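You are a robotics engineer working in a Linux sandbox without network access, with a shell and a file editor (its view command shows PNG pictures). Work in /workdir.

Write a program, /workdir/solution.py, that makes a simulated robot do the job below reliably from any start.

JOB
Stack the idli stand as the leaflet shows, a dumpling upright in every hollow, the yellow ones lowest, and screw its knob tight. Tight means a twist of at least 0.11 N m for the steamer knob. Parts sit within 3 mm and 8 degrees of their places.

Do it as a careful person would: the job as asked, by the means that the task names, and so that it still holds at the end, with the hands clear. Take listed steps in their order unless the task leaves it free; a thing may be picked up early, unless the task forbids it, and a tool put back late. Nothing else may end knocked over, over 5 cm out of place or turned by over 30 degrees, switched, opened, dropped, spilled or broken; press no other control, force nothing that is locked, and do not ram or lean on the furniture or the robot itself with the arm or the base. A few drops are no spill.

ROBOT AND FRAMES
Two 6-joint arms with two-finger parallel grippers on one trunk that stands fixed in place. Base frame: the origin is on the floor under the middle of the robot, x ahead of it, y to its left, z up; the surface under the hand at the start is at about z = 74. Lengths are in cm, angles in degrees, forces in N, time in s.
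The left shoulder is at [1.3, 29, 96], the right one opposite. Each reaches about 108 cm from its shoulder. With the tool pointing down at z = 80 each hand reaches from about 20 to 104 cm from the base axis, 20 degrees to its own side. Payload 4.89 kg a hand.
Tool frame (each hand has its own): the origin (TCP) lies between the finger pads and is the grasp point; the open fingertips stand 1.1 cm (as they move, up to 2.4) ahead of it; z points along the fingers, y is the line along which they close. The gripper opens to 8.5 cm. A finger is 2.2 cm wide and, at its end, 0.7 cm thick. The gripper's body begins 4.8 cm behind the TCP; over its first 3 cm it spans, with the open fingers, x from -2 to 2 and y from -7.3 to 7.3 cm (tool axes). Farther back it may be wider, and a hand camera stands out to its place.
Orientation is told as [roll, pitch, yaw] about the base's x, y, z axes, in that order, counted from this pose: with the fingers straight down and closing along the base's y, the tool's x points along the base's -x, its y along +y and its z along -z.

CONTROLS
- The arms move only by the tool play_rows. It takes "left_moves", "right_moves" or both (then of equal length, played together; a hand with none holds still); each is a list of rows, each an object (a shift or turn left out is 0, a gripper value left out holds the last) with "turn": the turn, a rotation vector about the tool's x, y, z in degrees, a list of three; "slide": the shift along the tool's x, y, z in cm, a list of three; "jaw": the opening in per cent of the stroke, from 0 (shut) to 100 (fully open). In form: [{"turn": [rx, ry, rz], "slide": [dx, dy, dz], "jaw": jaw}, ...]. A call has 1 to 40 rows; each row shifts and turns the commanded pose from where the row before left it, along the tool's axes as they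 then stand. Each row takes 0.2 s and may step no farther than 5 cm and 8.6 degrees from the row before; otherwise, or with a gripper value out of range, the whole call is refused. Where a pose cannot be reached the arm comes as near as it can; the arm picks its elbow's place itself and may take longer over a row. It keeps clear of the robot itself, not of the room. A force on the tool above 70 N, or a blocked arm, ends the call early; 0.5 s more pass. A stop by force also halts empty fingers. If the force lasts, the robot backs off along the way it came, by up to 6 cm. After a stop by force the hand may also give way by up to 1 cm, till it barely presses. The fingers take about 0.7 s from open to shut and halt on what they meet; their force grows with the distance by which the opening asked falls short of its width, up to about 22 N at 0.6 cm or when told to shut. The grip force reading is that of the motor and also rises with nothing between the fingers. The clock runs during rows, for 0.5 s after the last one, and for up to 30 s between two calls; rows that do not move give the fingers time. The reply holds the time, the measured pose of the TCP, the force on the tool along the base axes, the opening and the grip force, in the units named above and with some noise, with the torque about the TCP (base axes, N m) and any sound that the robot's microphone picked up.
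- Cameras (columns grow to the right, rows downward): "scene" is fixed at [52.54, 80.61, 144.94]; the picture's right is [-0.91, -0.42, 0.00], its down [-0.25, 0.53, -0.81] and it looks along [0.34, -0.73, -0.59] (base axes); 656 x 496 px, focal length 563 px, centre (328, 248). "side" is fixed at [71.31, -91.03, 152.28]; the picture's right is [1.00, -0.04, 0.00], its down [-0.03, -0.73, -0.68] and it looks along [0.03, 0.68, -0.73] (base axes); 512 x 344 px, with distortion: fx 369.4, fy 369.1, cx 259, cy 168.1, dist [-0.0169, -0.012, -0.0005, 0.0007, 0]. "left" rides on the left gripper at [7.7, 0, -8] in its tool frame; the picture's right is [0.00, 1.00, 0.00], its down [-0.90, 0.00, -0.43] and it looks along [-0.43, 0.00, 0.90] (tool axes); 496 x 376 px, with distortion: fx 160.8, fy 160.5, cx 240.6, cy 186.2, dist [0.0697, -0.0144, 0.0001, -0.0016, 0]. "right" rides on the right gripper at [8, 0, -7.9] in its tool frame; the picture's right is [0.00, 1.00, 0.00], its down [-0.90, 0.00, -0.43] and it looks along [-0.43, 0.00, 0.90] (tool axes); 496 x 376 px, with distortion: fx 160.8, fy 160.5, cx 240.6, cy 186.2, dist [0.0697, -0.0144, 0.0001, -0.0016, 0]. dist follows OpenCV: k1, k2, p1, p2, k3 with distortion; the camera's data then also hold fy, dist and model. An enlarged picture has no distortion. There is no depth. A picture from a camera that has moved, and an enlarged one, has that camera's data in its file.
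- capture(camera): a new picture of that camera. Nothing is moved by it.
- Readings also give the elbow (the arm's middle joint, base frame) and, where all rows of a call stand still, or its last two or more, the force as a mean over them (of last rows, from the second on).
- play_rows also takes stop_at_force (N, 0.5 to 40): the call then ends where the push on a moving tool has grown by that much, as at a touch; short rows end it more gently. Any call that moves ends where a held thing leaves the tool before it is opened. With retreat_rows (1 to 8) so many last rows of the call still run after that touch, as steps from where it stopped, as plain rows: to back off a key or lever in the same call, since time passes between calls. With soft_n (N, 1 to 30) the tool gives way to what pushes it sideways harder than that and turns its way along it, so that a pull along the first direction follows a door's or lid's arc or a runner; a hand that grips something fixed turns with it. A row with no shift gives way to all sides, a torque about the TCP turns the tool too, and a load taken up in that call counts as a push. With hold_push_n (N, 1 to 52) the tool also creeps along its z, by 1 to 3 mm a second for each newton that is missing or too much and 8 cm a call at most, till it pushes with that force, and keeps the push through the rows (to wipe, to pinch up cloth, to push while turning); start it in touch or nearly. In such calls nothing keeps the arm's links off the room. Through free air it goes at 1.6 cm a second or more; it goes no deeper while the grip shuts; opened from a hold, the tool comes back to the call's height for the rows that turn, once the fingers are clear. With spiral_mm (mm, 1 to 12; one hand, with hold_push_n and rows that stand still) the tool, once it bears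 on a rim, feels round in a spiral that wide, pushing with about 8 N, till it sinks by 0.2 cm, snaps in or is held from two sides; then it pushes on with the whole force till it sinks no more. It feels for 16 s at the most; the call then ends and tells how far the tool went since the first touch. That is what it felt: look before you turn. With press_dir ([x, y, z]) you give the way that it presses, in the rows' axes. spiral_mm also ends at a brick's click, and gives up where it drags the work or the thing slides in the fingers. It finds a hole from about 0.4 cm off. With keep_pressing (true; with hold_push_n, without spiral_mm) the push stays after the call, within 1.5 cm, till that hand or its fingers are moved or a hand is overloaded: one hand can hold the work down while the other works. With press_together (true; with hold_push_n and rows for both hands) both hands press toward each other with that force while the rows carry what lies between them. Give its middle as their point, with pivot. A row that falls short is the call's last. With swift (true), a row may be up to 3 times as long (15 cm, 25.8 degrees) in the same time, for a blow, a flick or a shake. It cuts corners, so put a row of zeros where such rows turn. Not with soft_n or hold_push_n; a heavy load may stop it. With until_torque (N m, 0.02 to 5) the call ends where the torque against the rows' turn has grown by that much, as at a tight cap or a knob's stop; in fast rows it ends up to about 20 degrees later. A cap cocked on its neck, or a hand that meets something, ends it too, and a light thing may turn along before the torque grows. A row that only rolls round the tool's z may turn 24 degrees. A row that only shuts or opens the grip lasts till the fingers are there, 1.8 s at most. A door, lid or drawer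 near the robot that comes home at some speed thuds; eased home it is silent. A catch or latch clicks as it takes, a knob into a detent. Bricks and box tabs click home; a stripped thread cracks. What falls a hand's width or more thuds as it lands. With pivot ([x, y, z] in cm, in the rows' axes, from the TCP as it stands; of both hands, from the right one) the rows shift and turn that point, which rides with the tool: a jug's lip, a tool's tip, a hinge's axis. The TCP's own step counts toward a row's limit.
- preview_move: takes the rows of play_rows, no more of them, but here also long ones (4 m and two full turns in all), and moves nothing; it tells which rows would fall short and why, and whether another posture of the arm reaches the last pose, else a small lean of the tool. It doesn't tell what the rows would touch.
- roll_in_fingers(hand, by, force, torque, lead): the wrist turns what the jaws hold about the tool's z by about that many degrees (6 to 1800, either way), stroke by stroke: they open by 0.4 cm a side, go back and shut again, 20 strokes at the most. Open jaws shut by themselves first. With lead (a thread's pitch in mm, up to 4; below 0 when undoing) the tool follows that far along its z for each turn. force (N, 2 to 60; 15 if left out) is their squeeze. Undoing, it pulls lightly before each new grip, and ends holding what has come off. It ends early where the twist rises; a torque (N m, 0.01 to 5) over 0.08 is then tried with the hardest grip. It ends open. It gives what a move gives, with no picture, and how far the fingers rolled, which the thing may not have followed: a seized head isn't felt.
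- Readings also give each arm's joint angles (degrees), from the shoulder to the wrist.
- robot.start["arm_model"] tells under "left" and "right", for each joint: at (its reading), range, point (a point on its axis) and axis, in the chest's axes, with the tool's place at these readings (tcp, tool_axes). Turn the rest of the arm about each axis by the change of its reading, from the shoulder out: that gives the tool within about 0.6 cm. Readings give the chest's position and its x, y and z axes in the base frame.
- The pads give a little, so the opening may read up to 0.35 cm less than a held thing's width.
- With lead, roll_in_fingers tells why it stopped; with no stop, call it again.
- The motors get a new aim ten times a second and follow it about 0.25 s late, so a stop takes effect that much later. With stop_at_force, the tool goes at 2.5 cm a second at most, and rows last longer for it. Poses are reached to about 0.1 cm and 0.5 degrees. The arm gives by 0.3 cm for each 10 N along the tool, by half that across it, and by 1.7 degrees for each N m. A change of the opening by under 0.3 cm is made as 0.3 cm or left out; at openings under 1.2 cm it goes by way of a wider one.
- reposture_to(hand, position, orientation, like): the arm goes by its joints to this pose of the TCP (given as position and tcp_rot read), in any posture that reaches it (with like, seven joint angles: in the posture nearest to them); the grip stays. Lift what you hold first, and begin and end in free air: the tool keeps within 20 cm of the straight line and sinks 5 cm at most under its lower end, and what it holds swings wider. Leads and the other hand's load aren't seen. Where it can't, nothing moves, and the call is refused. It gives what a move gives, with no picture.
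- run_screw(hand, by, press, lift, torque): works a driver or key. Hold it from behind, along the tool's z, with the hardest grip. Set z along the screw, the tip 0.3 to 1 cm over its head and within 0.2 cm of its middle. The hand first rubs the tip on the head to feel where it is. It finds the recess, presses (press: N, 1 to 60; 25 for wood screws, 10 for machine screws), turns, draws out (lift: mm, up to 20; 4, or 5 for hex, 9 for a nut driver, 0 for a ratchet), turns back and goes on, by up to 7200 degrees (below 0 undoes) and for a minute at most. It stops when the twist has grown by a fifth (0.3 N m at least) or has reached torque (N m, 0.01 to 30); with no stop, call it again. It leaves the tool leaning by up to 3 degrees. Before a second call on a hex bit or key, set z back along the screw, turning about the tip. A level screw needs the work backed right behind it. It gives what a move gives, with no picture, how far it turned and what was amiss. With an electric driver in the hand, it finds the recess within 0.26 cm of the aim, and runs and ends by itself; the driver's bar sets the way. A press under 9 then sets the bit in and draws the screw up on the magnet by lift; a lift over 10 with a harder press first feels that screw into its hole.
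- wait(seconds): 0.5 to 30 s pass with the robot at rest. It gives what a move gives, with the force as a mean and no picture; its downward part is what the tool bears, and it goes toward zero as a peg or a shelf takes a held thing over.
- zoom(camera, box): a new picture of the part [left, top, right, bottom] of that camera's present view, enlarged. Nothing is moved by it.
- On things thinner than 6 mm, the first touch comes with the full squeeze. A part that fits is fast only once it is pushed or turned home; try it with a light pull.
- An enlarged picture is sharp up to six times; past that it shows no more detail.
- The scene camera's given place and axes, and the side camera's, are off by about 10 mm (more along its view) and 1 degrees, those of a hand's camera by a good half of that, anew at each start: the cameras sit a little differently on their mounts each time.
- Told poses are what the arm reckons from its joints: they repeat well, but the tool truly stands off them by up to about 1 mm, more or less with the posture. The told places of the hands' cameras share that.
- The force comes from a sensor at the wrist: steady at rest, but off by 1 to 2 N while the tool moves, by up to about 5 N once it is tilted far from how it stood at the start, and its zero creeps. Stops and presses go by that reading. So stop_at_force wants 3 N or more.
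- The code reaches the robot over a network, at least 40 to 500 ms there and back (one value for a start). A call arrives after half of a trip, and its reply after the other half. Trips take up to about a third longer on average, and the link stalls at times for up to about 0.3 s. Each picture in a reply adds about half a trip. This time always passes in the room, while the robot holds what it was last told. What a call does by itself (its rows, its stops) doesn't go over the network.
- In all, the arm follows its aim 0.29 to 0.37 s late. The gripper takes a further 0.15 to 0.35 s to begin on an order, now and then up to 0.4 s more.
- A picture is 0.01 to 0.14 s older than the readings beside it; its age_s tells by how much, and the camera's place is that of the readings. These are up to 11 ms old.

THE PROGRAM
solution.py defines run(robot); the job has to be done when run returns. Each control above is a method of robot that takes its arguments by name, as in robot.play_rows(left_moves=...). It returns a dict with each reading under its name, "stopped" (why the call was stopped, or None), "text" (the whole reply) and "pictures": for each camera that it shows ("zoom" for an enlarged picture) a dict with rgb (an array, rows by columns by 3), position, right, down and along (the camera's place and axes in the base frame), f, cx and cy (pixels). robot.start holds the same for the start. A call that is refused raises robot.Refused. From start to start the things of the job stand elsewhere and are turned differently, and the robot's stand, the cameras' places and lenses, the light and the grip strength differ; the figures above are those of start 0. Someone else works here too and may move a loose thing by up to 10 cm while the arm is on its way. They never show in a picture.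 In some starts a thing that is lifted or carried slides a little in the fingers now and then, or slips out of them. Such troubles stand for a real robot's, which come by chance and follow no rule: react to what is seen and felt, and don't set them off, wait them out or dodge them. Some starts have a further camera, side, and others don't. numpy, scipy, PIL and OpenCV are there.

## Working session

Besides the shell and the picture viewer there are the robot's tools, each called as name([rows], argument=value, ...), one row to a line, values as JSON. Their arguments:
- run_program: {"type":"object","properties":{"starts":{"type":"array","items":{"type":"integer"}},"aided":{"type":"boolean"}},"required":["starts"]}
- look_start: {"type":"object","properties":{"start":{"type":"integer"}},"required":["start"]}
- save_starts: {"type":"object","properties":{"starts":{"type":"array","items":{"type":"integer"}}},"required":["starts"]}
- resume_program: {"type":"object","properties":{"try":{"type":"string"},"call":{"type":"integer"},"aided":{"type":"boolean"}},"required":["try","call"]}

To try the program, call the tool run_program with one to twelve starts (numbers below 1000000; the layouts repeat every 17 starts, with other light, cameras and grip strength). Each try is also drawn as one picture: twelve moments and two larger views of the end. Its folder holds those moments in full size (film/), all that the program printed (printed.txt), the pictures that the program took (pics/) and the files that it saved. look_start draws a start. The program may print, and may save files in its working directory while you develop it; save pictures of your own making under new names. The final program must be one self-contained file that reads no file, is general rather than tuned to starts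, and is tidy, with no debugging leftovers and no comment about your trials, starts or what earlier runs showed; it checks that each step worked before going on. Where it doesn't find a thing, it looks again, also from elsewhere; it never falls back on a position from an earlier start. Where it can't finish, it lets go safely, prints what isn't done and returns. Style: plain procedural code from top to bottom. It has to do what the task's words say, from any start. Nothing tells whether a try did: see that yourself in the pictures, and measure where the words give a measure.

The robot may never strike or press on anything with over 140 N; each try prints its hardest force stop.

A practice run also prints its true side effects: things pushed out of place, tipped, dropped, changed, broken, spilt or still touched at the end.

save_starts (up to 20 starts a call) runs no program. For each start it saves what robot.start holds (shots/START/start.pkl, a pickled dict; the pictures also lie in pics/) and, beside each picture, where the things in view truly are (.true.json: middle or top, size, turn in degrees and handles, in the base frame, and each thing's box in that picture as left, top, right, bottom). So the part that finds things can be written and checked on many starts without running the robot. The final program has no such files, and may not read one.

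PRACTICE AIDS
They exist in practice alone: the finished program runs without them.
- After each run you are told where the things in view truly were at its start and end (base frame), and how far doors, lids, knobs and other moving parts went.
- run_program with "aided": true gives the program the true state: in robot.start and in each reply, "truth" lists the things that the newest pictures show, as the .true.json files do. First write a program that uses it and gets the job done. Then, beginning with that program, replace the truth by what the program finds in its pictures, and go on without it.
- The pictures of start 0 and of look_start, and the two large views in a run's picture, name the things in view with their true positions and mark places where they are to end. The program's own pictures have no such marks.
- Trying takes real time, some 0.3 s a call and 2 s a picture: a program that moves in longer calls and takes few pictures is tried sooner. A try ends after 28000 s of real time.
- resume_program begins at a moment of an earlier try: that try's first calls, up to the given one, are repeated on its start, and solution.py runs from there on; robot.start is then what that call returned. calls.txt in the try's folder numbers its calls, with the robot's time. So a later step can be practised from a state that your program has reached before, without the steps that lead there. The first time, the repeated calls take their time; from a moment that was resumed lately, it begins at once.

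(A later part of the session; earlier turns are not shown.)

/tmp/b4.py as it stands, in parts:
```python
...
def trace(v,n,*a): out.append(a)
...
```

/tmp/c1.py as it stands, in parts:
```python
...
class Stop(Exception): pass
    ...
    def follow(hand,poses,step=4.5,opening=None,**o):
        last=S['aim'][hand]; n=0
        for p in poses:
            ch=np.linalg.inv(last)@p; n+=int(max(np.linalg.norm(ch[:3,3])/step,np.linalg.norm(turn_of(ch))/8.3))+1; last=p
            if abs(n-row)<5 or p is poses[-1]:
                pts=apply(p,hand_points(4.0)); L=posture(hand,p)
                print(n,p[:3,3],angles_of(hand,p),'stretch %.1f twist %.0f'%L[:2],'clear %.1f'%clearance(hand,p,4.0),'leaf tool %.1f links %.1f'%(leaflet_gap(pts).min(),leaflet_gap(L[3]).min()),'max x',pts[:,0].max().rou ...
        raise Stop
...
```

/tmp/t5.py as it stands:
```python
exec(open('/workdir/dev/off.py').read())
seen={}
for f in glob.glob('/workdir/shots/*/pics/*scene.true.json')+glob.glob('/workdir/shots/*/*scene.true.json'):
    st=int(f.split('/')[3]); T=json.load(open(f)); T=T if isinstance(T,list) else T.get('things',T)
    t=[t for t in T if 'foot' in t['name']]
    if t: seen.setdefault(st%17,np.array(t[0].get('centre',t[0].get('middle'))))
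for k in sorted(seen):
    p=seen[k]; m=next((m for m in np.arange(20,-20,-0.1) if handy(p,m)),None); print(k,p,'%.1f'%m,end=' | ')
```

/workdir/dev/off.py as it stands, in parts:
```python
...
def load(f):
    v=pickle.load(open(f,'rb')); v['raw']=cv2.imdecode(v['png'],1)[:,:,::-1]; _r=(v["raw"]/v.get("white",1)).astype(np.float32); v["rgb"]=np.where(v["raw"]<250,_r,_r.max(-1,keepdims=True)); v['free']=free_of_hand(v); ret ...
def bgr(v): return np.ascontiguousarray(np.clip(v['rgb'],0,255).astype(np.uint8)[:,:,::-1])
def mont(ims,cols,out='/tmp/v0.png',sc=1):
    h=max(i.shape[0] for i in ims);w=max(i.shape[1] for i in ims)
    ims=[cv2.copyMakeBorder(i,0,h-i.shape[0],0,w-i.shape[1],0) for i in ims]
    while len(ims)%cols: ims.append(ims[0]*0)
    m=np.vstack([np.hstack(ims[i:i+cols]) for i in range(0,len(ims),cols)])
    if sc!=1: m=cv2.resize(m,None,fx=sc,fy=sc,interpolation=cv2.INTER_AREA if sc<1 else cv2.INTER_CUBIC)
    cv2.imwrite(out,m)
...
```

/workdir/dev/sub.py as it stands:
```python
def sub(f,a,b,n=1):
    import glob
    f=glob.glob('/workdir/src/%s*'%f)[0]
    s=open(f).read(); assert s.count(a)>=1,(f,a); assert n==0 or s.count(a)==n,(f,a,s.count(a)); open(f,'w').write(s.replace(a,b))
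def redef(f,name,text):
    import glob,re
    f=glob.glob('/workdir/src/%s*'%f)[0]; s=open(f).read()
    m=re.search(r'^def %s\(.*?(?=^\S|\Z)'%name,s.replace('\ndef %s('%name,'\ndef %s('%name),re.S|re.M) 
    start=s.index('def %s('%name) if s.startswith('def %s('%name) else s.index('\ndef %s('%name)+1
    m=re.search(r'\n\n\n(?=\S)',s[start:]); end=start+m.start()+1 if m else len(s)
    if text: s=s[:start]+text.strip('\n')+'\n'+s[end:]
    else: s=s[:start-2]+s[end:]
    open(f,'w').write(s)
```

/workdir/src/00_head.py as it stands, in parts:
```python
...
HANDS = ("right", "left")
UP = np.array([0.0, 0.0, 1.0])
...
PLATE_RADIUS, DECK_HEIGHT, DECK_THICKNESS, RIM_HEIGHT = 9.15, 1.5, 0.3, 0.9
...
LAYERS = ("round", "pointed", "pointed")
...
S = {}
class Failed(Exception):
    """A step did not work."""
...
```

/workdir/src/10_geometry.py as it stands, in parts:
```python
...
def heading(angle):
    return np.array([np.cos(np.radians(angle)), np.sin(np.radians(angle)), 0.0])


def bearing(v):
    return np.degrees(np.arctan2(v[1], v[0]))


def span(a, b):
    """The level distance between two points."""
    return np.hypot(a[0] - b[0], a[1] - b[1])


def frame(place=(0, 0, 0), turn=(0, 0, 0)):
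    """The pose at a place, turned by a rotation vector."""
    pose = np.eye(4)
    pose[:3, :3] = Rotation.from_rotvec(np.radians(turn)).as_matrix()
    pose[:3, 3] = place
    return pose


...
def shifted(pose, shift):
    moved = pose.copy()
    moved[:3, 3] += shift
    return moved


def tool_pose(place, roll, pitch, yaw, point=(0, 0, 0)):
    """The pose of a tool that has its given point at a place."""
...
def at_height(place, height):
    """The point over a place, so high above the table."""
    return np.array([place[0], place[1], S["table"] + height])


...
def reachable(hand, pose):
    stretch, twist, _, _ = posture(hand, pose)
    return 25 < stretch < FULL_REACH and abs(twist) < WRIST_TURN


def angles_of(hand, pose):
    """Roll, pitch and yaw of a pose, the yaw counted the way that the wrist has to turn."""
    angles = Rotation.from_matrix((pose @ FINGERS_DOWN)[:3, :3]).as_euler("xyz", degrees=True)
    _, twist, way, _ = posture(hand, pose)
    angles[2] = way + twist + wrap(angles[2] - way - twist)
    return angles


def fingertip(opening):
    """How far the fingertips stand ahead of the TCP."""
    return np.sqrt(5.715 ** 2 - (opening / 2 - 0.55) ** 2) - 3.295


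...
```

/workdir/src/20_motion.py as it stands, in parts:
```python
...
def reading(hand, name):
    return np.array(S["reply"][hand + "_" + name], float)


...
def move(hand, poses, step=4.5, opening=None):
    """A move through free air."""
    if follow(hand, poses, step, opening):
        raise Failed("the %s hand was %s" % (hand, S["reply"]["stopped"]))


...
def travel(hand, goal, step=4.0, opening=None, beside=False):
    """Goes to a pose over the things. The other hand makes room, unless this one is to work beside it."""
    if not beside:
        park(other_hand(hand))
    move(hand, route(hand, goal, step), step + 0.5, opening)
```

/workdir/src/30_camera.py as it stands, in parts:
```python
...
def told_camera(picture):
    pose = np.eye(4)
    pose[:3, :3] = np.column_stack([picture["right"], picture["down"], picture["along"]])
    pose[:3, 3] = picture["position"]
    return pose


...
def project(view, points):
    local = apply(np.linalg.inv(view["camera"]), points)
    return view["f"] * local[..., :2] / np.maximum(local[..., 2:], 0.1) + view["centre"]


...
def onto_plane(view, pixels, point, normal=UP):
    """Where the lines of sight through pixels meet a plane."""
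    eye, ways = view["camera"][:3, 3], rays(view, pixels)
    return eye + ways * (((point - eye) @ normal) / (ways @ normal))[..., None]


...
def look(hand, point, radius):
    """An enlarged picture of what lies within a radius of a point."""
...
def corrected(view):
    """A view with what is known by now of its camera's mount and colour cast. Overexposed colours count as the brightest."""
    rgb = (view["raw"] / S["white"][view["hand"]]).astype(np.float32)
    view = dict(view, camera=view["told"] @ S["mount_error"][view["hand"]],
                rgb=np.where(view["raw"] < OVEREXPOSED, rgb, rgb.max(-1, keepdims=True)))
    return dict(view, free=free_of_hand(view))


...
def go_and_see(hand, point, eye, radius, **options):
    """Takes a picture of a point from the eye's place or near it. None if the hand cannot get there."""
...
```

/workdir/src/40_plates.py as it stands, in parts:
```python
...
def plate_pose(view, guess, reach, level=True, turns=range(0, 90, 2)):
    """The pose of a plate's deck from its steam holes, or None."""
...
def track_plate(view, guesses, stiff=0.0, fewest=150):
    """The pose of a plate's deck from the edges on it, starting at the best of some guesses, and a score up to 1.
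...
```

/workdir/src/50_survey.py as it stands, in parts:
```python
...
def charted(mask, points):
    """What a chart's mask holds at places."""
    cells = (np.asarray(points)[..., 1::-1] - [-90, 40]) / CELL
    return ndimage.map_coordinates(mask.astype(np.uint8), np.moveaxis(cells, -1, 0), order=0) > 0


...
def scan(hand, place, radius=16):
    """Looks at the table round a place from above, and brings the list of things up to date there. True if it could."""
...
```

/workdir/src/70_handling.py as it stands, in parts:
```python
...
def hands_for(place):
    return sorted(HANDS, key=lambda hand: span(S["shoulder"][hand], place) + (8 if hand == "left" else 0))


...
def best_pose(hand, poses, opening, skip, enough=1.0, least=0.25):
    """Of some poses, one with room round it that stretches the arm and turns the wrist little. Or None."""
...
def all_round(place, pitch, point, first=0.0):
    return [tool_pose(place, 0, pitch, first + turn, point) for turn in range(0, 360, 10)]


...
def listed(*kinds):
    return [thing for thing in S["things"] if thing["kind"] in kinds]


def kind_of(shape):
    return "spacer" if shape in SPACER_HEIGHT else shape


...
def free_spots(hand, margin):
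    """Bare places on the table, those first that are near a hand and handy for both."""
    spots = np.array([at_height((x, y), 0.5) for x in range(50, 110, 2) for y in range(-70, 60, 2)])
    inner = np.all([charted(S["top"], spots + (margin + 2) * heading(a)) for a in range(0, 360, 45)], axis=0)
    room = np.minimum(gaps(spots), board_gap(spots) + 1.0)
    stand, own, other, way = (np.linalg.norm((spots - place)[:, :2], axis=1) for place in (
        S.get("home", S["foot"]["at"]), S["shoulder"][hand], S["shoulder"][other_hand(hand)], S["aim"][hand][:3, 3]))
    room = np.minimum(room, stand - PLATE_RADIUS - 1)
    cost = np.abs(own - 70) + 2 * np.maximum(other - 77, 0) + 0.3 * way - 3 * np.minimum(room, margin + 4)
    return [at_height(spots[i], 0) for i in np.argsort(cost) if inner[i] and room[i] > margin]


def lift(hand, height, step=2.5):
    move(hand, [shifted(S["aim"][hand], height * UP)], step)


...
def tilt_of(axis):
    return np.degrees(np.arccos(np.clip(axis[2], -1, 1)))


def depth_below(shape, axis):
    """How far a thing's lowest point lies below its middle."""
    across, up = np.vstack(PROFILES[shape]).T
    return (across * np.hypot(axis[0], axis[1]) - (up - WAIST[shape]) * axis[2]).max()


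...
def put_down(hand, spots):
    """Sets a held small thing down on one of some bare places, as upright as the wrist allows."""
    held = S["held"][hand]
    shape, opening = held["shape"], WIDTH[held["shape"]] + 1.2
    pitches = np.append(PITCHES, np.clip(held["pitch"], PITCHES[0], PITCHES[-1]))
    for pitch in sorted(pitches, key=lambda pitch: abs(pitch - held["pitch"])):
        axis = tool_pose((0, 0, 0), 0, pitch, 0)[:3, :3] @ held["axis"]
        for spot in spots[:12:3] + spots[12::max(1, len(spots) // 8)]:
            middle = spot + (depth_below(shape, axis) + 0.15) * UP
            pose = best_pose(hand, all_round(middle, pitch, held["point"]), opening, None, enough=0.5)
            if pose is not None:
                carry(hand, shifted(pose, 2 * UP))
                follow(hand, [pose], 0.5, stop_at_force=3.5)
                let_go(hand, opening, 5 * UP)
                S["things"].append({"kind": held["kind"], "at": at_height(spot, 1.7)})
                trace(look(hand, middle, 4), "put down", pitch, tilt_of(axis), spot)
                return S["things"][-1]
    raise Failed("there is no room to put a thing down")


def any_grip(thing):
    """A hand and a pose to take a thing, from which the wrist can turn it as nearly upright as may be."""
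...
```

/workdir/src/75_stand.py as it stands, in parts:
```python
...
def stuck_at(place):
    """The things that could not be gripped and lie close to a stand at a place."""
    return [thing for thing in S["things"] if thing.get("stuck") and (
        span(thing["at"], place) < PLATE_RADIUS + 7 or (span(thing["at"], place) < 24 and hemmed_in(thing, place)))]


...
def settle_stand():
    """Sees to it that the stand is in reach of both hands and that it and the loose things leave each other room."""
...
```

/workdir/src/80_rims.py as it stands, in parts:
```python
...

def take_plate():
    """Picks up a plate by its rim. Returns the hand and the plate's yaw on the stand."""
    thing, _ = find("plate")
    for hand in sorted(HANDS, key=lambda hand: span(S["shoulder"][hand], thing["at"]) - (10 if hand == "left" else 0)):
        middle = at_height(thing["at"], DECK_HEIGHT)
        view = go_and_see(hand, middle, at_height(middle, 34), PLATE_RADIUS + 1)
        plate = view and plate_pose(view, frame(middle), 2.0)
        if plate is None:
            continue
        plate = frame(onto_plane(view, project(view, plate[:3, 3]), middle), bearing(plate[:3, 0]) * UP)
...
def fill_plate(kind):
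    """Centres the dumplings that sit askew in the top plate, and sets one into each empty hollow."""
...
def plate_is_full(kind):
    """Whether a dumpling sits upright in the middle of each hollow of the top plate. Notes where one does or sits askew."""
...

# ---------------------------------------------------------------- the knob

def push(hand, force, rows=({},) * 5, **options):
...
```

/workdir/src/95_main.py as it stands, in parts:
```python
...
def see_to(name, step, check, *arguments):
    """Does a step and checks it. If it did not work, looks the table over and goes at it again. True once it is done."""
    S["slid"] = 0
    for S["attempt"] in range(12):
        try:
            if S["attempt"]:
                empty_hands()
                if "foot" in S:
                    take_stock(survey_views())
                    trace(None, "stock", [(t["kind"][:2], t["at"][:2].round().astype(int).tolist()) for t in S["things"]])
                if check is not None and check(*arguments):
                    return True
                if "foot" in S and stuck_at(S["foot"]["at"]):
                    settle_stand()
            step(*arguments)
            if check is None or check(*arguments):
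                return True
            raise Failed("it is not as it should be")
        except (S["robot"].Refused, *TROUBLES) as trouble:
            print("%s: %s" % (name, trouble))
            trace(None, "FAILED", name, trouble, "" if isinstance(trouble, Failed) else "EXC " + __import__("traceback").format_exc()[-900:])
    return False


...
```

```bash
cd /workdir; for d in runs/03[5-9]_* runs/04[0-9]_* runs/05[01]_*; do [ -f $d/log.txt ] && grep -B2 "REPLY.*left the tool" $d/log.txt | grep -v "^--" | cut -c1-125 | awk -v d=$(basename $d) '/REPLY/{print d, $2, $3, "row",$9, "| prev:", prev} {prev=$2" "$3" "$4" "$5" "$6" "$7" "$8" "$9" "$10" "$11" "$12" "$13" "$14" "$15" "$16" "$17" "$18" "$19" "$20" "$21" "$22" "$23" "$24" "$25" "$26" "$27" "$28" "$29" "$30}'; done | cut -c1-170
```

```text
035_start34 c837 t1528 row 19 | prev: c836 t1528 carry [ 7 7 7 7 7 7 7 7 7 7 7 7 7 7 7 13 13 13 15 15 20 20 21 21 21
036_start57 c300 t624 row 1 | prev: c299 t624 shut                          
044_start104 c282 t508 row 3 | prev: c281 t508 held dumpling [86.85 4.36 77.6 ] [-0.01 -0.03 -0.01] 0.44 1.00 True 3.44              
044_start104 c544 t977 row 2 | prev: c539 t972 sight round [-0.01 0.04 0. ] 0.95                    
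044_start110 c591 t1014 row 19 | prev: c590 t1014 carry [ 7 7 7 7 7 7 7 7 7 7 7 7 7 7 7 13 13 14 15 15 17 20 21 21 21
045_start114 c750 t1222 row 17 | prev: c749 t1222 carry [ 8 8 8 8 8 8 8 8 8 8 8 8 8 8 8 8 8 8 11 12 12 13 16 18 18
046_start122 c129 t239 row 9 | prev: c128 t239 carry [ 8 8 8 8 8 8 9 9 9 9 10 10 11 12 11 12 13 13 13 14 15 16 15 15 16
049_start141 c796 t1286 row 12 | prev: c795 t1286 carry [ 8 8 8 8 8 8 8 8 8 8 17 18 19 20 20 19]         
049_start145 c153 t266 row 2 | prev: c150 t264 squeeze 0 3.52 0.4                       
049_start145 c324 t547 row 2 | prev: c321 t545 squeeze 0 3.52 0.3                       
049_start147 c728 t1490 row 2 | prev: c725 t1486 squeeze 0 3.53 0.1                       
049_start148 c369 t620 row 2 | prev: c365 t615 sight round [-0.02 0.09 0. ] 0.61                    
049_start148 c389 t647 row 2 | prev: c386 t644 squeeze 0 3.53 0.1                       
049_start148 c559 t865 row 2 | prev: c556 t862 squeeze 2 3.49 0.2                       
049_start149 c576 t1052 row 7 | prev: c575 t1052 carry [ 9 9 9 9 9 9 9 10 10 10 12 13 15 15 15 15 16 16 16 16 18 18 18]  
049_start150 c243 t512 row 2 | prev: c240 t508 squeeze 0 3.52 0.9                       
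050_start144 c399 t725 row 5 | prev: c395 t720 before grip [ 0.02 -0.1 0.02]                     
050_start156 c129 t289 row 8 | prev: c128 t289 carry [ 8 8 8 8 8 8 9 9 9 9 10 10 12 12 11 12 13 13 13 14 15 16 15 15 16
050_start156 c742 t1532 row 20 | prev: c741 t1532 carry [ 7 7 7 7 7 7 7 8 7 7 7 7 7 13 14 15 15 20 21 21 21 21 18]  
050_start157 c90 t194 row 4 | prev: c88 t185 carry [ 8 5 6 6 19 20 20 20 17 16 14 10 7 7 7 7 7 7 7 7 7 7 6 9 10
051_start144 c161 t320 row 2 | prev: c156 t314 sight round [-0.14 0.09 0. ] 0.95                    
051_start144 c545 t985 row 5 | prev: c541 t980 before grip [-0.01 -0.11 -0.01]                      
051_start144 c786 t1420 row 10 | prev: c785 t1420 carry [ 8 5 5 5 11 12 14 16 17 18 18 18 18 19 19 18 18 16 5 5 5]    
051_start160 c317 t630 row 5 | prev: c316 t630 carry [ 9 9 10 10 10 10 10 11 18 18]               
051_start165 c129 t259 row 9 | prev: c128 t259 carry [ 7 7 7 7 8 9 9 9 10 19 19 20 20 21 21 9]         
051_start165 c636 t1089 row 18 | prev: c635 t1089 carry [ 7 7 7 7 7 7 7 7 7 7 7 7 7 12 13 14 15 19 20 21 21 21 18]  
051_start165 c681 t1162 row 7 | prev: c680 t1162 carry [ 7 7 11 12 12 14 14 19 19 20 20 21 21 18]           
051_start165 c726 t1232 row 16 | prev: c725 t1232 carry [ 7 7 11 11 13 13 15 19 19 20 20 21 21 18]           
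051_start166 c107 t210 row 21 | prev: c106 t210 carry [ 8 8 10 10 10 6 5 5 5 5 5 5 5 5 5 5 10 10 10 9 6 6 5 5 5
```

```bash
cd /workdir; awk '/CHECKPOINT spacer_4/{p=1} p' runs/051_start144/log.txt | grep -v " stock\| carry\|squeeze\|sight" | cut -c1-150 | tail -32 | head -14; cat > /tmp/a.py <<'EOF'
exec(open('/workdir/dev/off.py').read())
st,_=pickle.load(open('/workdir/runs/051_start144/state_spacer_4.pkl','rb')); S.update(st)
S['things']=[S['foot']]
for at in ((65.2,-3.57),(66,-30)):
  for shape,tilt in (('knob',90),('knob',67),('short',90),('long',90),('knob',180)):
    out=[]
    for way in range(0,360,45):
        axis=np.cos(np.radians(tilt))*UP+np.sin(np.radians(tilt))*heading(way)
        th={'kind':kind_of(shape),'shape':shape,'axis':axis,'at':at_height(at,depth_below(shape,axis))}; S['things']=[S['foot'],th]
        try:
            hand,pose=any_grip(th); _,p,y=angles_of(hand,pose)
            last=p-np.degrees(np.arctan2(axis@heading(y),axis[2])); out.append('%s%4.0f>%4.0f'%(hand[0],p,last))
        except Failed: out.append('none')
    print(at,shape,tilt,out)
EOF
python3 /tmp/a.py
```

```text
485 c1187 t2207 put down 50.00 55.10 [66.   -6.   73.97]
486 c1193 t2218 rests [65.48 -4.28 75.67] [(0.64, 'knob', 90, 1.4), (0.59, 'knob', 90, 1.4), (0.57, 'knob', 67, 1.5)]
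491 c1205 t2244 put down 50.00 45.00 [66.   -6.   73.97]
492 c1205 t2244 FAILED knob no knob could be picked up 
494 c1232 t2291 top plate 0.66 [0.06 0.02 0.08] 0.20 0.24
495 c1233 t2291 knob height [-0.12  0.23  0.49] 0.28
496 c1239 t2305 rests [65.45 -4.31 75.67] [(0.7, 'knob', 90, 1.4), (0.55, 'knob', 67, 1.5), (0.51, 'knob', 67, 1.5)]
501 c1251 t2331 put down 50.00 44.60 [66.   -6.   73.97]
502 c1257 t2342 rests [65.19 -3.72 75.67] [(0.69, 'knob', 90, 1.4), (0.57, 'knob', 90, 1.4), (0.53, 'knob', 67, 1.5)]
507 c1269 t2371 put down 44.90 9.93 [66.   -6.   73.97]
508 c1275 t2383 rests [65.71 -5.99 75.67] [(0.7, 'knob', 0, 1.8), (0.61, 'knob', 180, 0.7), (0.54, 'knob', 180, 1.7)]
513 c1285 t2409 stand [-0.2  -0.02  0.  ] 0.80
514 c1286 t2409 tip [0.03 0.03 0.  ] 0.67
515 c1287 t2409 held knob [-0.01 -0.09 -0.02] 0.45 [-0.01  0.    1.67]
(65.2, -3.57) knob 90 ['r   5> -85', 'r   5> -85', 'r  45> -45', 'r  45> -45', 'r  45> -45', 'r -45>  45', 'r -45>  45', 'r  -5>  85']
(65.2, -3.57) knob 67 ['r   5> -62', 'r   5> -62', 'r  25> -42', 'r  25> -42', 'r  25> -42', 'r -40>  27', 'r -40>  27', 'r  -5>  62']
(65.2, -3.57) short 90 ['r   5> -85', 'r   5> -85', 'r  45> -45', 'r  45> -45', 'r  45> -45', 'r -45>  45', 'r -45>  45', 'r  -5>  85']
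(65.2, -3.57) long 90 ['r   5> -85', 'r   5> -85', 'r  45> -45', 'r  45> -45', 'r  45> -45', 'r -45>  45', 'r -45>  45', 'r  -5>  85']
(65.2, -3.57) knob 180 ['r  50>-130', 'r  50>-130', 'r  50>-130', 'r  50>-130', 'r  50>-130', 'r  50>-130', 'r  50>-130', 'r -45> 135']
(66, -30) knob 90 ['r  10> -80', 'r -10>  80', 'r -10>  80', 'r -10>  80', 'r -10>  80', 'r -10>  80', 'r -10>  80', 'r -10>  80']
(66, -30) knob 67 ['r  15> -52', 'r -15>  52', 'r -15>  52', 'r -15>  52', 'r -15>  52', 'r -15>  52', 'r -15>  52', 'r -15>  52']
(66, -30) short 90 ['none', 'none', 'none', 'none', 'none', 'none', 'none', 'none']
(66, -30) long 90 ['none', 'none', 'none', 'none', 'none', 'none', 'none', 'none']
(66, -30) knob 180 ['none', 'none', 'none', 'none', 'none', 'none', 'none', 'none']
```

```bash
cd /workdir; cat > /tmp/t.py <<'EOF'
exec(open('/workdir/dev/sub.py').read())
sub('70','''    cost = np.abs(own - 70) + 2 * np.maximum(other - 77, 0) + 0.3 * way - 3 * np.minimum(room, margin + 4)
''','''    cost = np.abs(own - 70) + 2 * np.maximum(other - 77, 0) + 0.3 * way - 3 * np.minimum(room, margin + 4)
    cost += 2 * np.maximum(24 - stand, 0) * bool(S["tiers"])
''')
sub('70','''            pose = best_pose(hand, all_round(middle, pitch, held["point"]), opening, None, enough=0.5)
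''','''            away = heading(bearing(spot - S["foot"]["at"]))
            poses = [pose for pose in all_round(middle, pitch, held["point"]) if away @ pose[:3, :3] @ held["axis"] > -0.3]
            pose = best_pose(hand, poses, opening, None, enough=0.5)
''')
sub('70','''    """Sets a held small thing down on one of some bare places, as upright as the wrist allows."""
''','''    """Sets a held small thing down on one of some bare places, as upright as the wrist allows.

    If it has to tip over, it does so away from the stand, where there is room for the next grip.
    """
''')
EOF
python3 /tmp/t.py; grep "^310 \|^286 " runs/051_start165/log.txt | cut -c1-400; cat > /tmp/a.py <<'EOF'
exec(open('/workdir/dev/off.py').read())
d='/workdir/runs/051_start165/'
ims=[bgr(load(glob.glob(d+'v%03d*'%n)[0])) for n in (309,311,287)]
print(sorted(glob.glob(d+'film/*'))[-6:])
im=cv2.imread(sorted(glob.glob(d+'film/*.png'))[-3]); print(im.shape)
h,w=im.shape[:2]
ims.append(cv2.resize(im[int(h*.22):int(h*.62),int(w*.35):int(w*.75)],(496,376),interpolation=cv2.INTER_CUBIC))
mont(ims,2)
EOF
python3 /tmp/a.py
```

```text
286 c663 t1134 stock [('fo', [85, -8]), ('po', [88, -56]), ('po', [96, -55]), ('po', [60, -33]), ('po', [67, -40]), ('kn', [110, -35]), ('sp', [66, 28]), ('pl', [81, 14])]
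310 c753 t1276 stock [('fo', [85, -8]), ('po', [88, -56]), ('po', [96, -55]), ('po', [60, -33]), ('po', [67, -40]), ('kn', [110, -35]), ('sp', [66, 28]), ('pl', [82, 8])]
['/workdir/runs/051_start165/film/06_596s.png', '/workdir/runs/051_start165/film/07_825s.png', '/workdir/runs/051_start165/film/08_1019s.png', '/workdir/runs/051_start165/film/09_1260s.png', '/workdir/runs/051_start165/film/10_1474s.png', '/workdir/runs/051_start165/film/11_1790s.png']
(400, 640, 3)
```

View /tmp/v0.png

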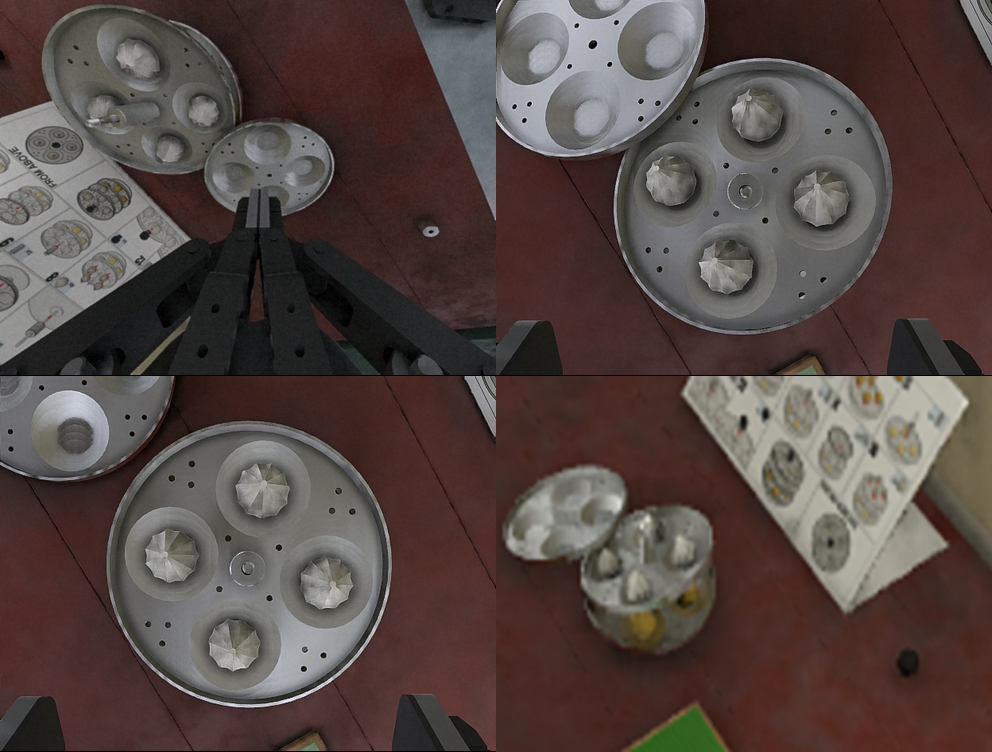

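```bash
cd /workdir; for s in 161 165 167; do grep -B14 -A22 "FAILED dumplings.*not as it should" runs/051_start$s/log.txt | grep " set \|FAILED\|CHECKP" | cut -c1-110; echo; done; cat > /tmp/a.py <<'EOF'
exec(open('/workdir/dev/off.py').read())
T=[];Z=[]
for f in sorted(glob.glob('/workdir/runs/05[01]_*/v???_plate.pkl')):
    v=load(f); mid=v['args'][0]
    p=plate_pose(v,frame(mid),3.0,level=False)
    T.append(tilt_of(p[:3,2])); Z.append(p[2,3]-mid[2])
print(len(T),np.percentile(T,[50,90,100]),np.percentile(Z,[0,50,100]))
d='/workdir/runs/051_start165/'
st,_=pickle.load(open(d+'state_spacer_3.pkl','rb')); S.update(st)
fs=sorted(glob.glob(d+'pics/*_zoom.png'),key=lambda f:int(os.path.basename(f).split('_')[0]))
rows=[int(l.split()[0]) for l in open(d+'calls.txt') if 'zoom' in l]
import time
for n,f in zip(rows,fs):
    if 755<n<=763:
        j=json.load(open(f[:-3]+'json')); raw=cv2.imread(f)[:,:,::-1]
        for hand in HANDS:
            v=corrected({'hand':hand,'raw':raw,'told':told_camera(j),'tool':told_camera(j)@np.linalg.inv(S['mount'][hand]),'f':np.array([j['f'],j.get('fy',j['f'])]),'centre':np.array([j['cx'],j['cy']]),'opening':8.5})
            middle=at_height((82,8),1.5); t0=time.time(); res=[]
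            for tilt,way in [(0,0)]+list(itertools.product((12,24,36),range(0,360,45))):
                place=onto_plane(v,project(v,middle),middle+0.12*tilt*UP)
                p=plate_pose(v,frame(place,tilt*heading(way)),3.0,level=False)
                if p is not None: res.append((tilt,way,p[:3,3].round(1).tolist(),round(tilt_of(p[:3,2])),round(bearing(p[:3,2]))))
            print(n,hand,j['position'],round(time.time()-t0,1),len(res),res[:3])
EOF
python3 /tmp/a.py
```

```text
211 c481 t827 set [85.79 -5.54 82.2 ] [0.06 0.02 0.  ] 0.49 True
212 c481 t827 CHECKPOINT d4p2
215 c483 t827 set [85.79 -5.54 82.19] [0.04 0.02 0.  ] 0.49 True
218 c486 t829 set [85.52  1.78 82.18] [-0.29 -0.36  0.  ] 0.61 False
221 c489 t831 set [78.15  1.52 82.23] [ 0.04 -0.1   0.  ] 0.50 True
224 c492 t833 set [78.43 -5.83 82.24] [ 0.07 -0.18  0.  ] 0.54 True
225 c492 t833 FAILED dumplings of plate 2 it is not as it should be 
229 c519 t876 set [85.78 -5.57 82.19] [0.03 0.07 0.  ] 0.58 True
232 c522 t879 set [85.53  1.77 82.2 ] [-0.31 -0.36  0.  ] 0.57 False
235 c525 t881 set [78.14  1.51 82.22] [-0.04 -0.08  0.  ] 0.55 True
238 c528 t883 set [78.4  -5.85 82.22] [ 0.03 -0.18  0.  ] 0.56 True

232 c546 t950 set [ 89.05 -11.41  82.2 ] [ 0.03 -0.03  0.  ] 0.54 True
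233 c546 t950 CHECKPOINT d4p2
236 c548 t950 set [ 89.05 -11.39  82.21] [ 0.05 -0.03  0.  ] 0.45 True
239 c551 t953 set [88.61 -4.05 82.21] [-0.05 -0.02  0.  ] 0.46 True
242 c554 t955 set [81.24 -4.49 82.23] [0.26 0.28 0.  ] 0.46 True
245 c557 t957 set [ 81.72 -11.84  82.22] [-0.01  0.08  0.  ] 0.50 True
246 c557 t957 FAILED dumplings of plate 2 it is not as it should be 
250 c583 t994 set [ 89.05 -11.39  82.2 ] [0.02 0.02 0.  ] 0.61 True
253 c586 t998 set [88.61 -4.06 82.23] [-0.03 -0.04  0.  ] 0.51 True
256 c589 t1000 set [81.29 -4.51 82.23] [ 0.14 -0.1   0.  ] 0.46 True
259 c592 t1002 set [ 81.71 -11.86  82.23] [-0.01  0.06  0.  ] 0.55 True
260 c592 t1002 CHECKPOINT full2

318 c697 t1152 set [86.45 -5.69 86.98] [ 0.1  -0.11  0.  ] 0.49 True
319 c697 t1152 CHECKPOINT d4p3
322 c699 t1152 set [86.45 -5.69 86.97] [ 0.09 -0.11  0.  ] 0.51 True
325 c702 t1154 set [84.56  1.41 86.96] [0.06 0.02 0.  ] 0.52 True
328 c705 t1156 set [77.44 -0.42 86.94] [0.3  0.23 0.  ] 0.54 True
331 c708 t1158 set [79.29 -7.54 87.  ] [0.09 0.11 0.  ] 0.52 True
332 c708 t1158 FAILED dumplings of plate 3 it is not as it should be 
336 c735 t1199 set [86.46 -5.69 86.97] [ 0.06 -0.06  0.  ] 0.51 True
339 c738 t1201 set [84.58  1.42 86.95] [0.02 0.02 0.  ] 0.57 True
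342 c741 t1203 set [77.49 -0.4  86.96] [0.12 0.07 0.  ] 0.51 True
345 c744 t1205 set [79.31 -7.54 86.99] [0.09 0.07 0.  ] 0.53 True
346 c744 t1205 CHECKPOINT full3

65 [0.16 0.29 0.46] [-0.02  0.03  0.12]
757 right [77.36, 8.1, 124.42] 1.3 14 [(0, 0, [81.0, 7.5, 77.4], 2, -94), (12, 0, [81.0, 7.5, 77.4], 2, -94), (12, 45, [80.9, 7.5, 77.3], 6, -78)]
757 left [77.36, 8.1, 124.42] 1.3 12 [(0, 0, [81.0, 7.7, 77.6], 21, 102), (12, 0, [81.0, 7.7, 77.5], 2, -104), (12, 45, [81.0, 7.7, 77.5], 7, -80)]
760 right [81.72, 6.93, 107.7] 1.4 14 [(12, 45, [80.9, 7.6, 77.4], 21, 102), (12, 90, [80.9, 7.6, 77.4], 21, 102), (12, 135, [80.9, 7.6, 77.4], 21, 102)]
760 left [81.72, 6.93, 107.7] 1.3 13 [(12, 45, [81.2, 7.6, 77.5], 21, 102), (12, 90, [81.2, 7.6, 77.5], 21, 102), (12, 135, [81.2, 7.6, 77.5], 21, 102)]
763 right [80.9, 7.51, 107.97] 1.4 13 [(12, 0, [80.9, 7.5, 77.4], 21, 101), (12, 45, [80.9, 7.5, 77.4], 21, 101), (12, 90, [80.9, 7.5, 77.4], 21, 101)]
763 left [80.9, 7.51, 107.97] 1.5 14 [(12, 0, [80.8, 7.7, 77.5], 21, 102), (12, 45, [80.8, 7.7, 77.5], 21, 102), (12, 90, [80.8, 7.7, 77.5], 21, 102)]
```

```bash
cd /workdir; cat > /tmp/t.py <<'EOF'
exec(open('/workdir/dev/sub.py').read())
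sub('80','''def take_plate():
''','''def lying_plate(hand, thing):
    """The pose of a loose plate, which may lean on something, as a hand's camera sees it from above. Or None."""
    middle = at_height(thing["at"], DECK_HEIGHT)
    view = go_and_see(hand, middle, at_height(middle, 36), PLATE_RADIUS + 2)
    if view is None:
        return None
    guesses = [frame(onto_plane(view, project(view, middle), middle + 0.1 * tilt * UP), tilt * heading(way))
               for tilt in (0, 12, 24, 36) for way in range(0, 360, 45 if tilt else 360)]
    poses = [pose for pose in (plate_pose(view, guess, 3.0, level=False) for guess in guesses) if pose is not None]
    plate, score = track_plate(view, poses) if poses else (None, 0.0)
    trace(view, "lying", len(poses), score, plate is not None and (plate[:3, 3], tilt_of(plate[:3, 2]), bearing(plate[:3, 2])))
    return plate if score > 0.45 else None


def drag_plate(thing, plate, way):
    """Hooks the shut fingers behind a loose plate's rim and draws it over the table, about a given way."""
    middle = plate[:3, 3]
    slope = frame(middle, tilt_of(plate[:3, 2]) * heading(bearing(plate[:3, 2]) + 90))
    for turn, hand in itertools.product((0, 20, -20, 40, -40), hands_for(middle)):
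        out = heading(way + turn)
        hooks = [slope @ tool_pose((PLATE_RADIUS - 1.55) * out + 0.2 * UP, 0, 0, way + turn + side, (0, 0, fingertip(0.5)))
                 for side in (90, -90)]
        pose = best_pose(hand, [hook for hook in hooks if reachable(hand, shifted(hook, 6.5 * out))], 0.5, thing)
        if pose is not None and charted(S["top"], [middle + 11 * out])[0]:
            break
    else:
        raise Failed("there is no room to draw a plate clear")
    travel(hand, pose @ frame((0, 0, -2.5)), opening=0.0)
    if follow(hand, [pose], 0.4, stop_at_force=3.0):
        lift(hand, 0.15)
    follow(hand, [shifted(S["aim"][hand], 6.5 * out)], 0.4, stop_at_force=10.0)
    trace(look(hand, middle + 6 * out, 14), "dragged", hand, turn, reading(hand, "force"))
    move(hand, [shifted(S["aim"][hand], -0.4 * out), shifted(S["aim"][hand], 4 * UP - 0.8 * out)], 0.4)
    scan(hand, middle + 6 * out, 22)


def level_plates():
    """Draws clear the loose plates that lean on something or lie under the edge of the stacked ones."""
    for _ in range(4):
        for thing in listed("plate"):
            plate = lying_plate(hands_for(thing["at"])[0], thing)
            if plate is not None and tilt_of(plate[:3, 2]) > 3:
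                drag_plate(thing, plate, bearing(plate[:3, 2]))
                break
            if plate is not None and S["tiers"] and span(plate[:3, 3], S["foot"]["at"]) < 2 * PLATE_RADIUS:
                drag_plate(thing, plate, bearing(plate[:3, 3] - S["foot"]["at"]))
                break
        else:
            return


def take_plate():
''')
sub('80','''# ---------------------------------------------------------------- the knob
''','''def mend_plate():
    """Sees to it that the dumplings of the top plate still sit as they were set."""
    kind = LAYERS[len(S["tiers"]) - 1]
    if not plate_is_full(kind):
        fill_plate(kind)
        if not plate_is_full(kind):
            raise Failed("the dumplings of the top plate are out of place")


# ---------------------------------------------------------------- the knob
''')
sub('95','''                if check is not None and check(*arguments):
                    return True
                if "foot" in S and stuck_at(S["foot"]["at"]):
                    settle_stand()
''','''                if step is thread_plate:
                    level_plates()
                if check is not None and check(*arguments):
                    return True
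                if "foot" in S and stuck_at(S["foot"]["at"]):
                    settle_stand()
                if S["tiers"] and step is not fill_plate:
                    mend_plate()
''')
EOF
python3 /tmp/t.py; cat dev/t5.py; grep -n "^7[2-3][0-9] " runs/051_start165/calls.txt | head -8
```

```text
def run(robot):
    restore(robot,'/workdir/runs/046_start133/state_d3p3.pkl')
    steps=leaflet_steps()[-4:]
    while steps and see_to(*steps[0]): steps.pop(0)
    print('left',[s[0] for s in steps])
720:720 1226.0 s play_rows
721:721 1227.8 s play_rows
722:722 1227.9 s zoom
723:723 1232.0 s play_rows
724:724 1232.1 s zoom
725:725 1232.2 s zoom
726:726 1236.2 s play_rows
727:727 1237.3 s wait
```

```bash
cd /workdir; ls; ls dev src; wc -l src/*; cat dev/build.sh; cat dev/t5.py
```

```text
dev
pics
runs
shots
solution.py
src
start0
tools
dev:
ba.py
base.py
build.sh
cal.pkl
dbg.py
e1.py
e2.py
e3.py
e4.py
e5.py
full.py
g1.py
g2.py
g3.py
g4.py
g5.py
g6.py
g7.py
g8.py
k1.py
k2.py
k3.py
k4.py
mk.sh
mkcal.py
off.py
ol.py
r1.py
r2.py
r3.py
replay.py
s1.py
s2.py
show.py
strip.py
sub.py
sum.sh
t1.py
t2.py
t3.py
t4.py
t5.py

src:
00_head.py
10_geometry.py
20_motion.py
30_camera.py
40_plates.py
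50_survey.py
60_shapes.py
70_handling.py
75_stand.py
80_rims.py
95_main.py
    68 src/00_head.py
   210 src/10_geometry.py
   101 src/20_motion.py
   117 src/30_camera.py
   179 src/40_plates.py
   220 src/50_survey.py
   155 src/60_shapes.py
   414 src/70_handling.py
   205 src/75_stand.py
   524 src/80_rims.py
    72 src/95_main.py
  2265 total
#!/bin/bash
cd /workdir
if [ -z "$1" ]; then python3 dev/strip.py; exit; fi
cat src/*.py dev/dbg.py > solution.py; for f in "$@"; do cat dev/$f.py >> solution.py; done
python3 -c "import ast;ast.parse(open('solution.py').read())"

def run(robot):
    restore(robot,'/workdir/runs/046_start133/state_d3p3.pkl')
    steps=leaflet_steps()[-4:]
    while steps and see_to(*steps[0]): steps.pop(0)
    print('left',[s[0] for s in steps])
```

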